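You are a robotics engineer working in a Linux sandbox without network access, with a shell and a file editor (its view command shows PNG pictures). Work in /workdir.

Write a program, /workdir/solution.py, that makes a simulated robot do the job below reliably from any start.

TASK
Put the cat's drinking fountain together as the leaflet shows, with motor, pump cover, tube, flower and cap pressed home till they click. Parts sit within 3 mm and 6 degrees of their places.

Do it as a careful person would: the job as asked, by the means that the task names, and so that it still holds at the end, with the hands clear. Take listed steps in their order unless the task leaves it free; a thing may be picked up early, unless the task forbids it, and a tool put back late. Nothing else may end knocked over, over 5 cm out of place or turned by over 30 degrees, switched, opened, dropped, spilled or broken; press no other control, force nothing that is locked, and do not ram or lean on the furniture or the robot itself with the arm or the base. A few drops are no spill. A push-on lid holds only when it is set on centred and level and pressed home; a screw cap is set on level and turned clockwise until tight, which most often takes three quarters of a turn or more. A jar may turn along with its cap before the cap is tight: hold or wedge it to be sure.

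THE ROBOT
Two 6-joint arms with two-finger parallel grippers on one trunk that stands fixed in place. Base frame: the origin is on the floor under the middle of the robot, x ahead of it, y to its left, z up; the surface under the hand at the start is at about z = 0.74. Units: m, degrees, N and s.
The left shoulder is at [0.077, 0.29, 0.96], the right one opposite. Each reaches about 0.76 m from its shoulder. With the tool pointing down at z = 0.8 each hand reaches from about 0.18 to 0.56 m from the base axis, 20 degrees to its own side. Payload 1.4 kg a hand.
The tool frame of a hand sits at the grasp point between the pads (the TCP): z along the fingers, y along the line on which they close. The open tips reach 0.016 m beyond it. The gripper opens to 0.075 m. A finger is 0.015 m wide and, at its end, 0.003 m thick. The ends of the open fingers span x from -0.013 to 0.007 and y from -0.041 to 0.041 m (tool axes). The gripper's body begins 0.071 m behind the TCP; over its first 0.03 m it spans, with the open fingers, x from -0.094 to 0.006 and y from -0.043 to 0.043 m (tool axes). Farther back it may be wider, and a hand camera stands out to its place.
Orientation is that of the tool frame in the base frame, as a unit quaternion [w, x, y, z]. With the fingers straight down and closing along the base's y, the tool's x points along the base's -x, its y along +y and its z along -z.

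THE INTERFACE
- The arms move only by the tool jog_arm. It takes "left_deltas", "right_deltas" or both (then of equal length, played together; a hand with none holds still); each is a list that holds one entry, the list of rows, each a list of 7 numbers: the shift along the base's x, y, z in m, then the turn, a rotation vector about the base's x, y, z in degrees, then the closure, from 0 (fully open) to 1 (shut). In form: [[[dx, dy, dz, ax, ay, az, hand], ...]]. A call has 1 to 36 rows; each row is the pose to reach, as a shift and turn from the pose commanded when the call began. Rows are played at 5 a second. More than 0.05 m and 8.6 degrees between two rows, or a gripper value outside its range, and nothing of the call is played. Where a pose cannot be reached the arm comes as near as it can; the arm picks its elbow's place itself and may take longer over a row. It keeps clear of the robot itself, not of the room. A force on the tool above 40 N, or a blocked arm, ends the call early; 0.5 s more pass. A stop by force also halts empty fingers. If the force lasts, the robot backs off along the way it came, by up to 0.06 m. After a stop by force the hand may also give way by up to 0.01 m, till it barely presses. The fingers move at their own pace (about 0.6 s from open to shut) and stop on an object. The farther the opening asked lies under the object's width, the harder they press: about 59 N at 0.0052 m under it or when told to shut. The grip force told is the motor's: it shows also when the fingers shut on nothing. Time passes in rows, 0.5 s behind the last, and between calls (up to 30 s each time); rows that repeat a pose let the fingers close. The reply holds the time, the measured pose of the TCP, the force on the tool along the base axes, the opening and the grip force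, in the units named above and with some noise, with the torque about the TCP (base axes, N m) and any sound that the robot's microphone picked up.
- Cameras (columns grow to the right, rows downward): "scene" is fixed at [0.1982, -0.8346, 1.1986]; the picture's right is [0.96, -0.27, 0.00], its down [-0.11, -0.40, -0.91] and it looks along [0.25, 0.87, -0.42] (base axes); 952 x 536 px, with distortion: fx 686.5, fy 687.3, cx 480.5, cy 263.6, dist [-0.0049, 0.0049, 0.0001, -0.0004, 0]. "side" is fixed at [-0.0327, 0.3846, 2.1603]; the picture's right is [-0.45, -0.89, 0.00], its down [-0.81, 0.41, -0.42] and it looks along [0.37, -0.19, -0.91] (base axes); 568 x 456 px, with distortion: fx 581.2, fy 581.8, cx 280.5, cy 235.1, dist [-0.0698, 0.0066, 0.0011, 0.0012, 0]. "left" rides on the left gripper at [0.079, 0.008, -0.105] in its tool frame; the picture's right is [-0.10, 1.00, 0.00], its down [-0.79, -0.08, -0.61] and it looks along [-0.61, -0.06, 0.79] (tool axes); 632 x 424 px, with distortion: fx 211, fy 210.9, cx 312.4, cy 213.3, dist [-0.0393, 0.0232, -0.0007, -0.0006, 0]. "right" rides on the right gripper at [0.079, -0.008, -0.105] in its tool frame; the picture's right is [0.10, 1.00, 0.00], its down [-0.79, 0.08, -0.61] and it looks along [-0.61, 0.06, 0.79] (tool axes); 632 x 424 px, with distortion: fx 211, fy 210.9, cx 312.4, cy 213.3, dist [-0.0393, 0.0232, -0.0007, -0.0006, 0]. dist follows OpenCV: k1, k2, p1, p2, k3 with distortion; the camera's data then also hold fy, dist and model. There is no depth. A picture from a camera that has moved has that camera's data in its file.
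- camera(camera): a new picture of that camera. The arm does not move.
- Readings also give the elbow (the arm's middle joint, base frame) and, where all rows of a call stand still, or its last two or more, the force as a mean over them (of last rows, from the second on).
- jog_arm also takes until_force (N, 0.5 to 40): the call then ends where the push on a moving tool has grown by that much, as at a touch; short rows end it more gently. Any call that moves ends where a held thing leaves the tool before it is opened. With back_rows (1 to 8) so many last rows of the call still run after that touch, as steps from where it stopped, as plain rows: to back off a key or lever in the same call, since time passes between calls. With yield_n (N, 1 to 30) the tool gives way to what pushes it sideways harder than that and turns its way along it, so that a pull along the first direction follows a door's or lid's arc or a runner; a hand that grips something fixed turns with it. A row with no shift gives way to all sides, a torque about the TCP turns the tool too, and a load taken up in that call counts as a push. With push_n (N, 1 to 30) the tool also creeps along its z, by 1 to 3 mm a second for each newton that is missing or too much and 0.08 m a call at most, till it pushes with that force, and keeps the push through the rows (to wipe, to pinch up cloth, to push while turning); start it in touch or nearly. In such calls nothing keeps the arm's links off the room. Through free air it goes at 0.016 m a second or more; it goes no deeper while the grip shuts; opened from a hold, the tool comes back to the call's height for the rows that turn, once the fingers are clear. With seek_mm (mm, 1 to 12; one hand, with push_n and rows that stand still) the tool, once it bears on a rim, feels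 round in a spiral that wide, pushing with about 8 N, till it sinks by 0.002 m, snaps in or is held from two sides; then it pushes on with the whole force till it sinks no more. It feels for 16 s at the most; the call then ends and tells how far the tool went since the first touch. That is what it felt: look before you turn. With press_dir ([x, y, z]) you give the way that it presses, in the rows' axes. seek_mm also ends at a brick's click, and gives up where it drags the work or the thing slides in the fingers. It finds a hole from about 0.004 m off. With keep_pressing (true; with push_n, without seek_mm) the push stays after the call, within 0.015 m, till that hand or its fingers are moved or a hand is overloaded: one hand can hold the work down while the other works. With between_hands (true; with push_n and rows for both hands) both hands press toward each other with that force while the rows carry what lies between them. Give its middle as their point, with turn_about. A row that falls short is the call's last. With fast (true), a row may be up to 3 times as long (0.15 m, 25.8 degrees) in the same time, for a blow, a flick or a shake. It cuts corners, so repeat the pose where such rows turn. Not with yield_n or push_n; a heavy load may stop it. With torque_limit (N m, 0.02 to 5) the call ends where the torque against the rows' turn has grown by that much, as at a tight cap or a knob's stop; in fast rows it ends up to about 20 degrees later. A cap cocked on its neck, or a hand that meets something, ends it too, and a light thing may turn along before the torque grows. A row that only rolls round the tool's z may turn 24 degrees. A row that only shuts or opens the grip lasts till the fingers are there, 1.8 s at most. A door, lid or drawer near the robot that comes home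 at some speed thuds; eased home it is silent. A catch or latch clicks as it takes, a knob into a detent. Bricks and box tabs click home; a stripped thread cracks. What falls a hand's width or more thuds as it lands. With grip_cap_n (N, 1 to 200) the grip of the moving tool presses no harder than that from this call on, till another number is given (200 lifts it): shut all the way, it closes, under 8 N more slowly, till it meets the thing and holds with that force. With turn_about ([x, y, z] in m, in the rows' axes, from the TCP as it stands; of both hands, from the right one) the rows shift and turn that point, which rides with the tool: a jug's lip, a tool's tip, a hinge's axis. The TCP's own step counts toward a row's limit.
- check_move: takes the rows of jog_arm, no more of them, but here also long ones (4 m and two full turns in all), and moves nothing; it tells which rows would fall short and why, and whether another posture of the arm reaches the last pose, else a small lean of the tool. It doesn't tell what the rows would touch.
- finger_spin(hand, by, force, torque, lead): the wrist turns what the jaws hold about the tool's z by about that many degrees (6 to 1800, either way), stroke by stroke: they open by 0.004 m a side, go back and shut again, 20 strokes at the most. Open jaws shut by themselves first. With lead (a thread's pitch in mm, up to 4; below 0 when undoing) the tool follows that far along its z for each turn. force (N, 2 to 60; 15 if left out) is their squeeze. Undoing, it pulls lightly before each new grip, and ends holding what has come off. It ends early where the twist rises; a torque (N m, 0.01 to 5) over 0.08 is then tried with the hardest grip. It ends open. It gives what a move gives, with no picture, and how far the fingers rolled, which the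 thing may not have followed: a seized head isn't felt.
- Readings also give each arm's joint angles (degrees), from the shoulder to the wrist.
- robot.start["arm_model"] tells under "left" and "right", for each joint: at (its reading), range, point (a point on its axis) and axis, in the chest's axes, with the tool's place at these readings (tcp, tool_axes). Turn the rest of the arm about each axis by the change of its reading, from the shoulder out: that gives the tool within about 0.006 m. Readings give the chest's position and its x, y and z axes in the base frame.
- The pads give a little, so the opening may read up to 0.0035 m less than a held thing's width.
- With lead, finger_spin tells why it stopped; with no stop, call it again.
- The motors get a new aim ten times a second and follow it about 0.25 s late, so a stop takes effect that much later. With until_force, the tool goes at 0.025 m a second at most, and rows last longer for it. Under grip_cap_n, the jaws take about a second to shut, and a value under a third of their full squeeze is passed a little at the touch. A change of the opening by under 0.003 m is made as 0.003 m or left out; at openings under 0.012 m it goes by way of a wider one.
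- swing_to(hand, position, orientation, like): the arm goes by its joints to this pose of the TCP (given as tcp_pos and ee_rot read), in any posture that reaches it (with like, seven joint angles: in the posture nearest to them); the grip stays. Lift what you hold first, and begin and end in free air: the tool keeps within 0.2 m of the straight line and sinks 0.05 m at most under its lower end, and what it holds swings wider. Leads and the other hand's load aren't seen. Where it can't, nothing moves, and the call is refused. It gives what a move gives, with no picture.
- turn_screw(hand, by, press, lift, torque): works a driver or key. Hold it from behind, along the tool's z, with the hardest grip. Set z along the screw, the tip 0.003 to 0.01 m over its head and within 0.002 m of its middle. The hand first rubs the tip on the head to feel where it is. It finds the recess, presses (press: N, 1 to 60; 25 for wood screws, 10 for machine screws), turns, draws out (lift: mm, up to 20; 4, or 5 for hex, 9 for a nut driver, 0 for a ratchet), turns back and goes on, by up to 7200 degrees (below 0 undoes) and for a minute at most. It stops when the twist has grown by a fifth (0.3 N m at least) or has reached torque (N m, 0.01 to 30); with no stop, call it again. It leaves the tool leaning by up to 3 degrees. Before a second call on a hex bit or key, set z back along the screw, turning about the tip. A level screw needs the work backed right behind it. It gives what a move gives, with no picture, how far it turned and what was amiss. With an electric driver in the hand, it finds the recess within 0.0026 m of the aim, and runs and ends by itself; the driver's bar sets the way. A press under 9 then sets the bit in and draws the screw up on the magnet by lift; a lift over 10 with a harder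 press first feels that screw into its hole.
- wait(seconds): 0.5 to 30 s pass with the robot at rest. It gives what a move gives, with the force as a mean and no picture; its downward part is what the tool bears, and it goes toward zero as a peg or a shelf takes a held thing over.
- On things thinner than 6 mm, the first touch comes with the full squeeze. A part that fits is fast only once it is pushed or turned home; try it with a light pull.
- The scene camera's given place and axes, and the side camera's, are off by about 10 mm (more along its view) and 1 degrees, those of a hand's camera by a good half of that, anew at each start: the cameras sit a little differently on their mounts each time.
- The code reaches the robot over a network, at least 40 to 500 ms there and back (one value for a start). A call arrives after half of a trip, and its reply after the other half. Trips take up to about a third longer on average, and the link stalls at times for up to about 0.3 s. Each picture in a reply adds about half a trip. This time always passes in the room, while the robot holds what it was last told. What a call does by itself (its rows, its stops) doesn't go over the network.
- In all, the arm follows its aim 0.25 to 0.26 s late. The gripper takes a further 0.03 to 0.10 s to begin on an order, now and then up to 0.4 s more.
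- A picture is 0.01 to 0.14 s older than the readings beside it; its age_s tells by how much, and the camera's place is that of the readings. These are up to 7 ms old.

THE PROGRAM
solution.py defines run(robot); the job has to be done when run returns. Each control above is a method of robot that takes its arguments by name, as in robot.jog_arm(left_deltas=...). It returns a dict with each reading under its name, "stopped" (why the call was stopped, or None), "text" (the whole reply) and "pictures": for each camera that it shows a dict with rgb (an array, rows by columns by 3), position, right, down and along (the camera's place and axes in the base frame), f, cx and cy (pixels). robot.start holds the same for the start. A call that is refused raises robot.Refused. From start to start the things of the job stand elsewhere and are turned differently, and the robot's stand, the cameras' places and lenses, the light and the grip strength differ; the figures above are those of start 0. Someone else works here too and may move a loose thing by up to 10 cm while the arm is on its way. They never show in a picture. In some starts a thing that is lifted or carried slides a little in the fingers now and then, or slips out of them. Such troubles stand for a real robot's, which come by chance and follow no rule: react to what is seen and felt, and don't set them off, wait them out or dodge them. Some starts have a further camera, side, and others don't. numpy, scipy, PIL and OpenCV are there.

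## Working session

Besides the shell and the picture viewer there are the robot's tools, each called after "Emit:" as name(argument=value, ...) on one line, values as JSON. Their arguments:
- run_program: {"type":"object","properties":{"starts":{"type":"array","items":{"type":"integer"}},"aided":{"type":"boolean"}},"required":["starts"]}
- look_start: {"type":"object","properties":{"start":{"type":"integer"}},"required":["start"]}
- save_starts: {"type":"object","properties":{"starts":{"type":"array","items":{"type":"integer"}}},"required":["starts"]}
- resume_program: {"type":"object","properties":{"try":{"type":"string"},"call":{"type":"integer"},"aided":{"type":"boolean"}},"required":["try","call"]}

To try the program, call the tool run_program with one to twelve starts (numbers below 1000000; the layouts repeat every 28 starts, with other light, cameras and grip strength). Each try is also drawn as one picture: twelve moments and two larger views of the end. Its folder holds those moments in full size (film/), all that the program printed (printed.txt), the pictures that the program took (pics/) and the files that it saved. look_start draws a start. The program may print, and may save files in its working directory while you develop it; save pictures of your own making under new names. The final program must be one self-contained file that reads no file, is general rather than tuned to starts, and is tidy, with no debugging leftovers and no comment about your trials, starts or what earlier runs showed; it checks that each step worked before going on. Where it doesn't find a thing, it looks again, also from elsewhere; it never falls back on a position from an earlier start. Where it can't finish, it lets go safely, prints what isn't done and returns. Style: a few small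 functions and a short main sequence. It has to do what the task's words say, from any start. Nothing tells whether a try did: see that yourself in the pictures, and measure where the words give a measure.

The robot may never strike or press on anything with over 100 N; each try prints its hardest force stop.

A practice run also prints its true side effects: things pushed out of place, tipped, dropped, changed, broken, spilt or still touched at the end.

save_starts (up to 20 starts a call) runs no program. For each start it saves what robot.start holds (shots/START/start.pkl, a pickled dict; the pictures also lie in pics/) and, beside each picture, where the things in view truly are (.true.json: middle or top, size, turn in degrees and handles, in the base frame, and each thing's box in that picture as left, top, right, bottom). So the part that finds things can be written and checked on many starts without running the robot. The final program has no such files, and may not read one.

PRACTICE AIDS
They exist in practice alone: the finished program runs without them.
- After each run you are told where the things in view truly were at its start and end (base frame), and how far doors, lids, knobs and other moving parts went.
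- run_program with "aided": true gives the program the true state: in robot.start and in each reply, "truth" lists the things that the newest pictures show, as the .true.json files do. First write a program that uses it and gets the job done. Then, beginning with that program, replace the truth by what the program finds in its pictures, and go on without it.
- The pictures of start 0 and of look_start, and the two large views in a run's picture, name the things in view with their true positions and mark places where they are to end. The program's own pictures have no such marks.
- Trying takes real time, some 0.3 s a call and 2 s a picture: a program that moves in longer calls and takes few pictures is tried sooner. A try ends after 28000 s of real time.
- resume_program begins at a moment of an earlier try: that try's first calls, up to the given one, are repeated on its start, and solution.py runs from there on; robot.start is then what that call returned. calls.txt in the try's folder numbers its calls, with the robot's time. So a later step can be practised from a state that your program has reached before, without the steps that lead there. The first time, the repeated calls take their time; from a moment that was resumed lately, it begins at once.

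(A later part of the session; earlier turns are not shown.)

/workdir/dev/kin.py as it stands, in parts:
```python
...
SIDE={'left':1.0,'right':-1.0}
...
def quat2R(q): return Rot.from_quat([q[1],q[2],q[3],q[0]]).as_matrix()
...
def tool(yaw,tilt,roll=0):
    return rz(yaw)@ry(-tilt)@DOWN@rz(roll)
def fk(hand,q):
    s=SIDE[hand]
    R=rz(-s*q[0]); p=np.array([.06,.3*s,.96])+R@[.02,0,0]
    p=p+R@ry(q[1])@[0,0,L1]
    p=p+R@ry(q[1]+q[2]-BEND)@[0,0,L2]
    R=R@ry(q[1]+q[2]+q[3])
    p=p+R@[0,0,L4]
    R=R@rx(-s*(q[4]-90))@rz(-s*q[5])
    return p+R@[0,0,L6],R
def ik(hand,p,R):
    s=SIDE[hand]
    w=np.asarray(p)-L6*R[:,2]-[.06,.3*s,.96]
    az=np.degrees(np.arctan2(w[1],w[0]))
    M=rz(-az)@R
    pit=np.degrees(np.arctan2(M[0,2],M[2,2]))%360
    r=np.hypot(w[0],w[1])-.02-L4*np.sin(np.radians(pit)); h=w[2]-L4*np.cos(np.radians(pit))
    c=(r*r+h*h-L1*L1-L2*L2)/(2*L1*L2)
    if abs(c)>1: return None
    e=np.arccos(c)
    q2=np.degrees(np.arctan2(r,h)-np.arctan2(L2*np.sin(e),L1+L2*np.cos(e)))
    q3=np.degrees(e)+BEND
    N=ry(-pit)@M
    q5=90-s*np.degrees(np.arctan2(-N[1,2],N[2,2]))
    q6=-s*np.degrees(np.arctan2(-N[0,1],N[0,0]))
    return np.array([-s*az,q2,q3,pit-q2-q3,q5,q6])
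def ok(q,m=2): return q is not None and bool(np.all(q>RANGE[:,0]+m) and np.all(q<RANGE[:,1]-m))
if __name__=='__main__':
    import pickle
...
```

View /workdir/v/a.png

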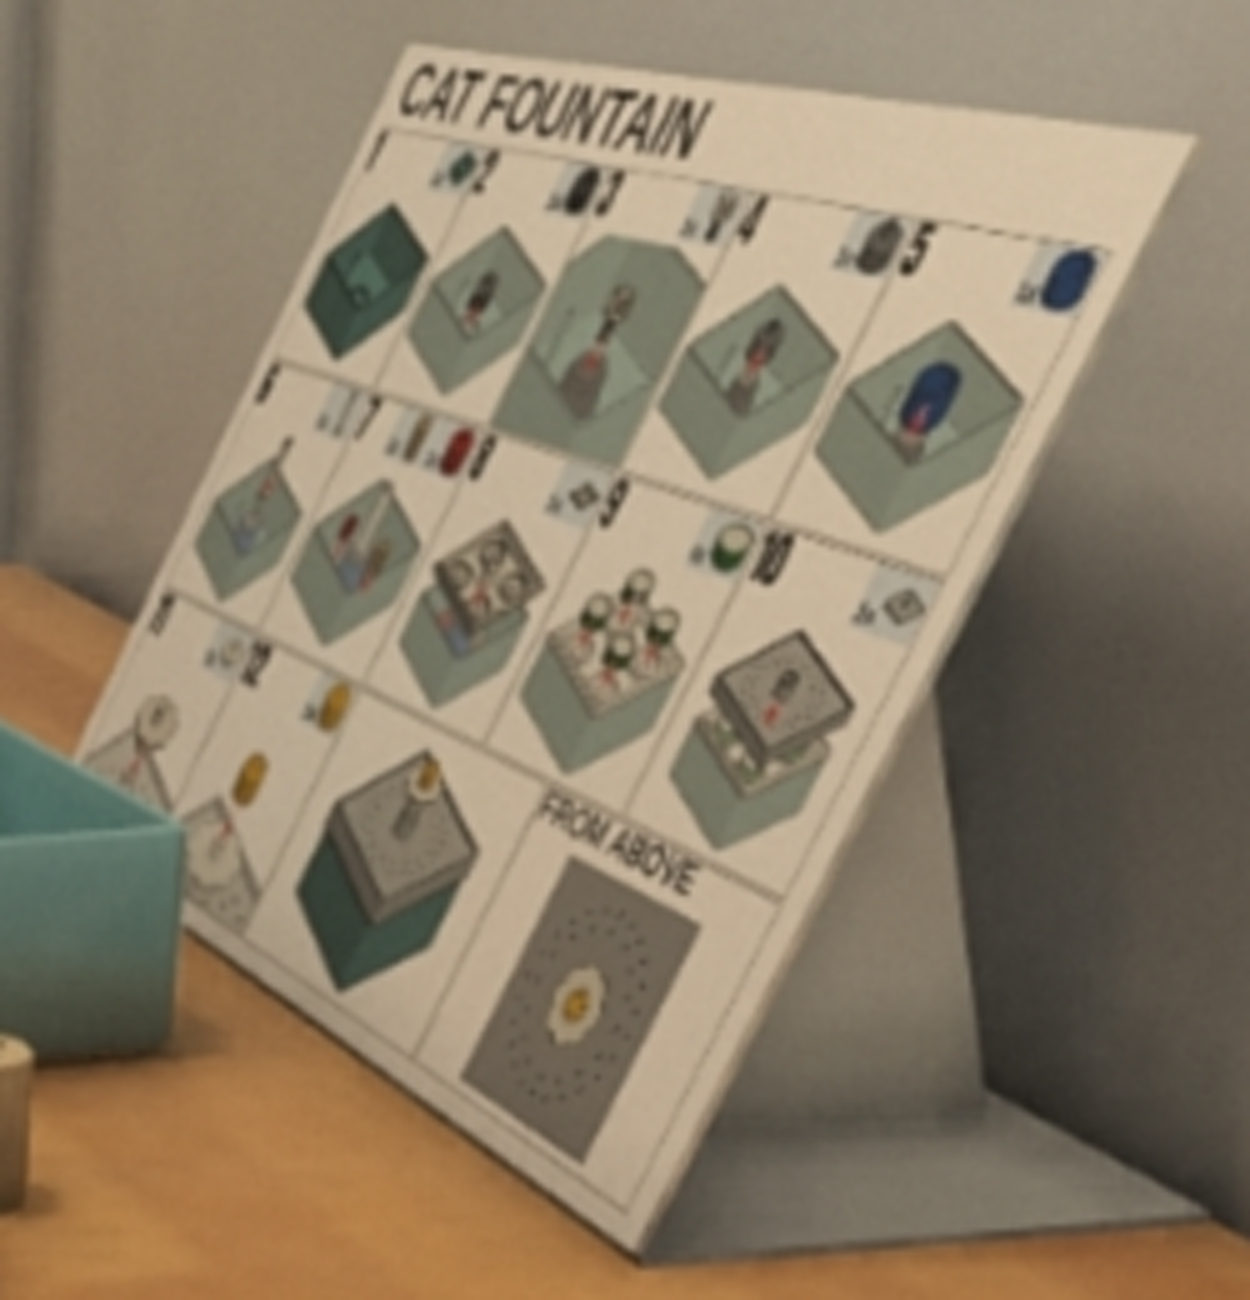

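```bash
cd /workdir; sed -i 's/return p+R@\[0,0,L6\],R/return p+R@[.044,0,L6],R/; s/w=np.asarray(p)-L6\*R\[:,2\]-/w=np.asarray(p)-L6*R[:,2]-.044*R[:,0]-/' dev/kin.py; python3 dev/kin.py | tail -11
cat > dev/rb.py <<'E'
import numpy as np,pickle,time,os
from kin import *
class Bot:
    def __init__(s,robot):
        s.r=robot; s.log=[]; s.last=robot.start; s.n=0
        s.cmd={h:(np.array(robot.start[h+'_tcp_pos']),quat2R(robot.start[h+'_ee_rot'])) for h in SIDE}
        s.grip={h:0. if robot.start[h+'_width']>.07 else 1. for h in SIDE}
        s.rec('start',{},robot.start)
    def rec(s,name,kw,o,tag=None):
        s.log.append(dict(name=name,kw=kw,o=o,tag=tag,cmd=dict(s.cmd)))
    def save(s,name):
        pickle.dump(s.log,open('/workdir/dev/'+name+'.pkl','wb'))
    def call(s,name,tag=None,**kw):
        t=time.time()
        o=getattr(s.r,name)(**kw); 
        if 'left_tcp_pos' in o: s.last=o
        s.rec(name,kw,o,tag); s.log[-1]['dt']=time.time()-t
        return o
    def pose(s,h): return np.array(s.last[h+'_tcp_pos']),quat2R(s.last[h+'_ee_rot'])
    def go(s,h,p,R,grip=None,step=.03,rstep=7,hold=2,**kw):
        p=np.array(p,float)
        if grip is not None: s.grip[h]=grip
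        while True:
            p0,R0=s.cmd[h]; d=p-p0; w=Rot.from_matrix(R@R0.T).as_rotvec(degrees=True)
            n=max(1,int(np.ceil(max(np.linalg.norm(d)/step,np.linalg.norm(w)/rstep))))
            m=min(n,36-hold)
            rows=[[*(d*k/n),*(w*k/n),s.grip[h]] for k in range(1,m+1)]
            rows+=[rows[-1]]*hold
            s.cmd[h]=(p0+d*m/n,Rot.from_rotvec(w*m/n,degrees=True).as_matrix()@R0)
            o=s.call('jog_arm',**{h+'_deltas':[[[float(v) for v in r] for r in rows]]},**kw)
            if m==n or o['stopped']: return o
    def pic(s,c,tag=None): return s.call('camera',tag,camera=c)
def az(h,p): return np.degrees(np.arctan2(p[1]-.3*SIDE[h],p[0]-.06))
E
cat > solution.py <<'E'
import sys,os
sys.path.insert(0,'/workdir/dev')
from rb import *
def run(robot):
    print(os.getcwd(),[a for a in dir(robot) if not a.startswith('_')])
    b=Bot(robot)
    def show(h,o):
        p,R=b.pose(h); c=b.cmd[h]
        print(h,'t',o['time_s'],'err',np.round(1000*(p-c[0]),1),np.round(Rot.from_matrix(R@c[1].T).as_rotvec(degrees=True),2),o[h+'_ft_force'],o['stopped'],list(o['pictures']),'dt %.2f'%b.log[-1]['dt'])
    try:
        o=b.go('right',[.3,-.45,.98],tool(-20,0)); show('right',o); print(o['text'])
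        h='left'
        for p,t,y in [((.50,.12,.98),25,-15),((.56,.15,.98),30,-10),((.58,.08,.96),35,-15),((.56,.05,.90),30,-15),((.48,.05,.90),10,-25),((.52,.05,.87),20,-25),((.54,.05,.84),25,-25)]:
            o=b.go(h,p,tool(y,t)); show(h,o)
            o=b.pic(h); print('pic dt',b.log[-1]['dt'])
        print(o['text'])
        b.go(h,(.45,.15,.92),tool(-20,10))
        for p,t in [((.37,.048,.80),10),((.408,.2,.80),10),((.489,.197,.80),10),((.406,.377,.79),10),((.574,.446,.84),20),((.574,.446,.79),20),((.60,.16,.86),30)]:
            b.go(h,(p[0],p[1],.88),tool(az(h,p),t))
            o=b.go(h,p,tool(az(h,p),t)); show(h,o); b.pic(h)
            b.go(h,(p[0],p[1],.88),tool(az(h,p),t))
        b.go(h,[.3,.45,.98],tool(20,0))
        h='right'
        for p,t in [((.37,-.353,.78),10),((.447,-.331,.79),10),((.435,-.208,.78),10),((.588,-.277,.81),20),((.482,-.12,.79),10),((.341,-.027,.81),10)]:
            b.go(h,(p[0],p[1],.88),tool(az(h,p),t))
            o=b.go(h,p,tool(az(h,p),t)); show(h,o); b.pic(h)
            b.go(h,(p[0],p[1],.88),tool(az(h,p),t))
        b.pic('scene')
    finally:
        b.save('e1')
E
```

```text
left [13.5  9.6 95.3 75.4 89.8 13.3] [ 0.1 -0.2 -0. ] [-0.01  0.01 -0.08] [-0.04 -0.03  0.03  0.    0.01  0.04]
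right [-19.1   5.7 100.2  74.1  90.5 -18.9] [0.1 0.5 0.1] [-0.01 -0.05  0.03] [-0.11 -0.01  0.02 -0.05 -0.03 -0.08]
left [-22.6   6.1  90.   83.6  90.5 -22.4] [-0.3 -0.  -0.4] [ 0.   -0.14 -0.03] [-0.02 -0.05 -0.06 -0.02 -0.06  0.01]
right [ 9.3  4.5 92.9 82.3 89.8  9.2] [-0.1 -0.4 -0.1] [-0.1  -0.08 -0.01] [ 0.03 -0.04  0.   -0.05 -0.08  0.02]
0.755 ['0:0.10-0.490', '10:0.10-0.530', '20:0.15-0.575', '30:0.19-0.615', '40:0.23-0.655', '50:0.27-0.690', '60:0.33-0.720']
0.78 ['0:0.10-0.485', '10:0.10-0.530', '20:0.13-0.570', '30:0.18-0.615', '40:0.23-0.655', '50:0.27-0.690', '60:0.30-0.720']
0.82 ['0:0.10-0.480', '10:0.10-0.520', '20:0.10-0.565', '30:0.10-0.610', '40:0.20-0.650', '50:0.26-0.685', '60:0.30-0.720']
0.86 ['0:0.10-0.470', '10:0.10-0.510', '20:0.10-0.555', '30:0.10-0.600', '40:0.11-0.640', '50:0.16-0.680', '60:0.28-0.715']
0.9 ['0:0.10-0.450', '10:0.10-0.500', '20:0.10-0.540', '30:0.10-0.585', '40:0.10-0.630', '50:0.14-0.675', '60:0.19-0.710']
0.95 ['0:0.10-0.410', '10:0.10-0.470', '20:0.10-0.520', '30:0.10-0.565', '40:0.10-0.615', '50:0.11-0.660', '60:0.16-0.700']
1.0 ['0:0.10-0.345', '10:0.10-0.430', '20:0.10-0.490', '30:0.10-0.540', '40:0.10-0.590', '50:0.10-0.635', '60:0.13-0.680']
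```

Emit:
run_program(starts=[0], aided=true)

```text
start 0: the program ran to its end; ended at 102 s after 70 calls; force stops 0; side effects: none; picture: runs/003_start0/film.png
truly, at the start (base frame, m): fountain basin middle [0.52, 0.05, 0.775], turned -90.0 degrees; pump rotor middle [0.636, 0.119, 0.754], turned 79.0 degrees; pump sleeve middle [0.489, 0.197, 0.756], turned -97.0 degrees; level float middle [0.482, -0.12, 0.749], turned -40.0 degrees; mineral cartridge middle [0.341, -0.027, 0.761], turned 1.0 degrees; filter holder middle [0.574, 0.446, 0.753], turned -144.0 degrees; carbon filter middle [0.435, -0.208, 0.748], turned 116.0 degrees; carbon filter middle [0.553, -0.124, 0.748], turned -37.0 degrees; carbon filter middle [0.626, -0.1, 0.748], turned -101.0 degrees; carbon filter middle [0.564, 0.198, 0.748], turned -6.0 degrees; drinking dish middle [0.588, -0.277, 0.757], turned -87.0 degrees; pump motor middle [0.37, 0.048, 0.755], turned -117.0 degrees; pump cover middle [0.408, 0.2, 0.757], turned 132.0 degrees; riser tube middle [0.406, 0.377, 0.752], turned 44.0 degrees; flower spout middle [0.447, -0.331, 0.753], turned -103.0 degrees; bubbler cap middle [0.37, -0.353, 0.748], turned -128.0 degrees
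truly, at the end (base frame, m): fountain basin middle [0.52, 0.05, 0.775], turned -90.0 degrees; pump rotor middle [0.636, 0.119, 0.754], turned 79.0 degrees; pump sleeve middle [0.489, 0.197, 0.756], turned -97.0 degrees; level float middle [0.482, -0.12, 0.749], turned -40.0 degrees; mineral cartridge middle [0.341, -0.027, 0.761], turned 1.0 degrees; filter holder middle [0.574, 0.446, 0.753], turned -144.0 degrees; carbon filter middle [0.435, -0.208, 0.748], turned 116.0 degrees; carbon filter middle [0.553, -0.124, 0.748], turned -37.0 degrees; carbon filter middle [0.626, -0.1, 0.748], turned -101.0 degrees; carbon filter middle [0.564, 0.198, 0.748], turned -6.0 degrees; drinking dish middle [0.588, -0.277, 0.757], turned -87.0 degrees; pump motor middle [0.37, 0.048, 0.755], turned -117.0 degrees; pump cover middle [0.408, 0.2, 0.757], turned 132.0 degrees; riser tube middle [0.406, 0.377, 0.752], turned 44.0 degrees; flower spout middle [0.447, -0.331, 0.753], turned -103.0 degrees; bubbler cap middle [0.37, -0.353, 0.748], turned -128.0 degrees
0
left_joint angles: [31.4, 16.4, 0.0, 87.1, 76.4, 89.9, 31.3]
left_elbow: [0.1411, 0.2509, 1.2129]
right_tcp_pos: [0.2995, -0.4502, 0.9799]
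right_ee_rot: [0.0, 0.174, 0.985, -0.001]
right_ft_force: [-1.0, 1.3, -0.8]
right_mean force: [-1.74, 0.84, -1.07]
right_wrist_torque: [0.02, 0.01, -0.02]
right_width: 0.075
right_grip_force: 0.0
right_joint angles: [-30.4, 11.7, 0.0, 91.7, 76.6, 90.1, -10.3]
right_elbow: [0.123, -0.3369, 1.218]
right joints allow a turn about the tool's z of: [130.0, -110.0]
chest position: [-0.0001, -0.0001, 0.9601]
chest axes: [[1.0, 0.0, 0.0], [0.0, 1.0, 0.0], [0.0, 0.0, 1.0]]
left t 5.4 err [-1.2  0.9  0.5] [0.13 0.19 0.2 ] [-2.8, -0.2, 0.1] None [] dt 0.92
pic dt 0.7718441486358643
left t 7.4 err [-1.5  1.1 -0.2] [-0.04  0.12  0.01] [-2.7, 0.9, -0.1] None [] dt 0.81
pic dt 0.5284152030944824
left t 9.6 err [-0.5  0.3  0.5] [-0.2   0.06 -0.  ] [4.6, -1.5, 1.3] None [] dt 0.91
pic dt 0.5428347587585449
left t 11.6 err [-1.2  0.4  0.3] [-0.16  0.1   0.09] [-1.6, 1.2, -0.3] None [] dt 0.82
pic dt 0.7313089370727539
left t 13.8 err [0.1 1.  0. ] [ 0.26 -0.28  0.22] [1.5, -0.5, -0.2] None [] dt 0.94
pic dt 0.6274716854095459
left t 15.7 err [-0.8  0.5  0. ] [0.16 0.17 0.41] [1.8, -2.0, -0.1] None [] dt 0.81
pic dt 0.59322190284729
left t 17.5 err [-0.3 -0.4  1.8] [0.07 0.16 0.29] [0.2, 0.6, 1.0] None [] dt 0.75
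pic dt 0.7638118267059326
taken
left t 24.0 err [-0.8  0.4  1.1] [-0.09  0.05  0.05] [-0.8, 0.5, 0.9] None [] dt 0.86
left t 30.1 err [-0.5  0.6  0.3] [ 0.35 -0.13  0.02] [-0.6, 0.4, -0.2] None [] dt 0.83
left t 35.5 err [ 0.1 -0.2  1.5] [ 0.01 -0.17  0.01] [0.4, -0.1, 0.0] None [] dt 0.86
left t 41.8 err [1.  0.4 0.2] [0.15 0.09 0.15] [1.0, 0.4, 0.9] None [] dt 0.85
left t 47.8 err [ 0.1 -1.1  1. ] [ 0.17 -0.21 -0.07] [0.9, 0.4, 0.5] None [] dt 0.70
left t 52.7 err [ 0.2 -0.2  1.7] [ 0.17 -0.21 -0.07] [0.2, 0.2, 2.2] None [] dt 0.83
left t 59.1 err [-0.5 -0.2  0.2] [-0.1  -0.02  0.23] [-2.4, 0.8, 0.5] None [] dt 0.65
right t 69.1 err [ 0.6 -0.2  1.1] [ 0.16 -0.03 -0.07] [-0.1, 0.4, 0.8] None [] dt 0.95
right t 74.7 err [-0.1 -0.6  1.4] [-0.04  0.12 -0.14] [-0.2, -0.5, 0.4] None [] dt 0.87
right t 80.8 err [ 0.4 -0.3  1.2] [ 0.18  0.08 -0.16] [-0.1, 0.0, 0.6] None [] dt 0.99
right t 87.0 err [0.1 0.1 1.4] [-0.15  0.3   0.27] [0.3, 0.0, 0.9] None [] dt 0.90
right t 93.2 err [-0.8 -0.3  0.8] [ 0.08 -0.05 -0.05] [-2.2, -0.6, 0.4] None [] dt 0.84
right t 99.3 err [-0.8 -0.1  0.4] [-0.02  0.08  0.16] [0.5, 0.5, 0.1] None [] dt 0.90
```

```bash
cd /workdir; ls runs/003_start0 runs/003_start0/*/; head -30 runs/003_start0/printed.txt; head -8 runs/003_start0/calls.txt; ls dev
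cat > dev/sheet.py <<'E'
import sys,cv2,numpy as np
def sheet(ims,out,cols=2,scale=1.0,labels=None):
    ims=[cv2.imread(i) if isinstance(i,str) else i for i in ims]
    H=max(i.shape[0] for i in ims);W=max(i.shape[1] for i in ims)
    o=[]
    for k,i in enumerate(ims):
        c=np.zeros((H,W,3),np.uint8);c[:i.shape[0],:i.shape[1]]=i
        c=cv2.resize(c,None,fx=scale,fy=scale,interpolation=cv2.INTER_CUBIC if scale>1 else cv2.INTER_AREA)
        if labels: cv2.putText(c,str(labels[k]),(4,16),0,.5,(0,255,255),1,cv2.LINE_AA)
        o.append(c)
    while len(o)%cols:o.append(o[0]*0)
    cv2.imwrite(out,np.vstack([np.hstack(o[k:k+cols]) for k in range(0,len(o),cols)]))
if __name__=='__main__':
    sheet(sys.argv[4:],sys.argv[1],int(sys.argv[2]),float(sys.argv[3]),[a.split('/')[-1] for a in sys.argv[4:]])
E
```

```text
runs/003_start0:
calls.txt
film
film.png
pics
printed.txt
solution.py

runs/003_start0/film/:
00_0s.png
01_12s.png
02_18s.png
03_30s.png
04_42s.png
05_53s.png
06_59s.png
07_71s.png
08_83s.png
09_95s.png
10_101s.png
11_102s.png

runs/003_start0/pics/:
000_left.json
000_left.png
000_right.json
000_right.png
000_scene.json
000_scene.png
000_side.json
000_side.png
004_left.json
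004_left.png
006_left.json
006_left.png
008_left.json
008_left.png
011_left.json
011_left.png
013_left.json
013_left.png
015_left.json
015_left.png
018_left.json
018_left.png
023_left.json
023_left.png
028_left.json
028_left.png
033_left.json
033_left.png
038_left.json
038_left.png
043_left.json
043_left.png
047_left.json
047_left.png
053_left.json
053_left.png
059_right.json
059_right.png
064_right.json
064_right.png
069_right.json
069_right.png
074_right.json
074_right.png
079_right.json
079_right.png
084_right.json
084_right.png
087_scene.json
087_scene.png
/workdir/runs/003_start0 ['Refused', 'start']
right t 2.9 err [-0.5 -0.2 -0.1] [-0.11  0.02 -0.04] [-1.0, 1.3, -0.8] None [] dt 1.36
time_s: 2.9
left_tcp_pos: [0.3119, 0.1186, 0.9742]
left_ee_rot: [0.0, 0.002, 1.0, -0.002]
left_ft_force: [0.0, -0.3, 0.5]
left_mean force: [-0.19, -0.25, -0.09]
left_wrist_torque: [0.01, 0.01, 0.02]
left_width: 0.075
left_grip_force: 0.0
left_joint angles: [31.4, 16.4, 0.0, 87.1, 76.4, 89.9, 31.3]
left_elbow: [0.1411, 0.2509, 1.2129]
right_tcp_pos: [0.2995, -0.4502, 0.9799]
right_ee_rot: [0.0, 0.174, 0.985, -0.001]
right_ft_force: [-1.0, 1.3, -0.8]
right_mean force: [-1.74, 0.84, -1.07]
right_wrist_torque: [0.02, 0.01, -0.02]
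right_width: 0.075
right_grip_force: 0.0
right_joint angles: [-30.4, 11.7, 0.0, 91.7, 76.6, 90.1, -10.3]
right_elbow: [0.123, -0.3369, 1.218]
right joints allow a turn about the tool's z of: [130.0, -110.0]
chest position: [-0.0001, -0.0001, 0.9601]
chest axes: [[1.0, 0.0, 0.0], [0.0, 1.0, 0.0], [0.0, 0.0, 1.0]]
left t 5.4 err [-1.2  0.9  0.5] [0.13 0.19 0.2 ] [-2.8, -0.2, 0.1] None [] dt 0.92
pic dt 0.7718441486358643
left t 7.4 err [-1.5  1.1 -0.2] [-0.04  0.12  0.01] [-2.7, 0.9, -0.1] None [] dt 0.81
pic dt 0.5284152030944824
left t 9.6 err [-0.5  0.3  0.5] [-0.2   0.06 -0.  ] [4.6, -1.5, 1.3] None [] dt 0.91
pic dt 0.5428347587585449
1 2.9 s jog_arm
2 5.4 s jog_arm
3 5.6 s camera
4 7.4 s jog_arm
5 7.6 s camera
6 9.6 s jog_arm
7 9.8 s camera
8 11.6 s jog_arm
__pycache__
e1.pkl
kin.py
rb.py
```

```bash
cd /workdir; P=runs/003_start0/pics; python3 dev/sheet.py v/a.png 2 1.5 $P/004_left.png $P/006_left.png $P/008_left.png $P/011_left.png $P/013_left.png $P/018_left.png; python3 dev/sheet.py v/b.png 2 1.5 $P/023_left.png $P/028_left.png $P/033_left.png $P/038_left.png $P/043_left.png $P/053_left.png;  python3 dev/sheet.py v/c.png 2 1.5 $P/0[5-8]?_right.png
```

```text
(no output)
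```

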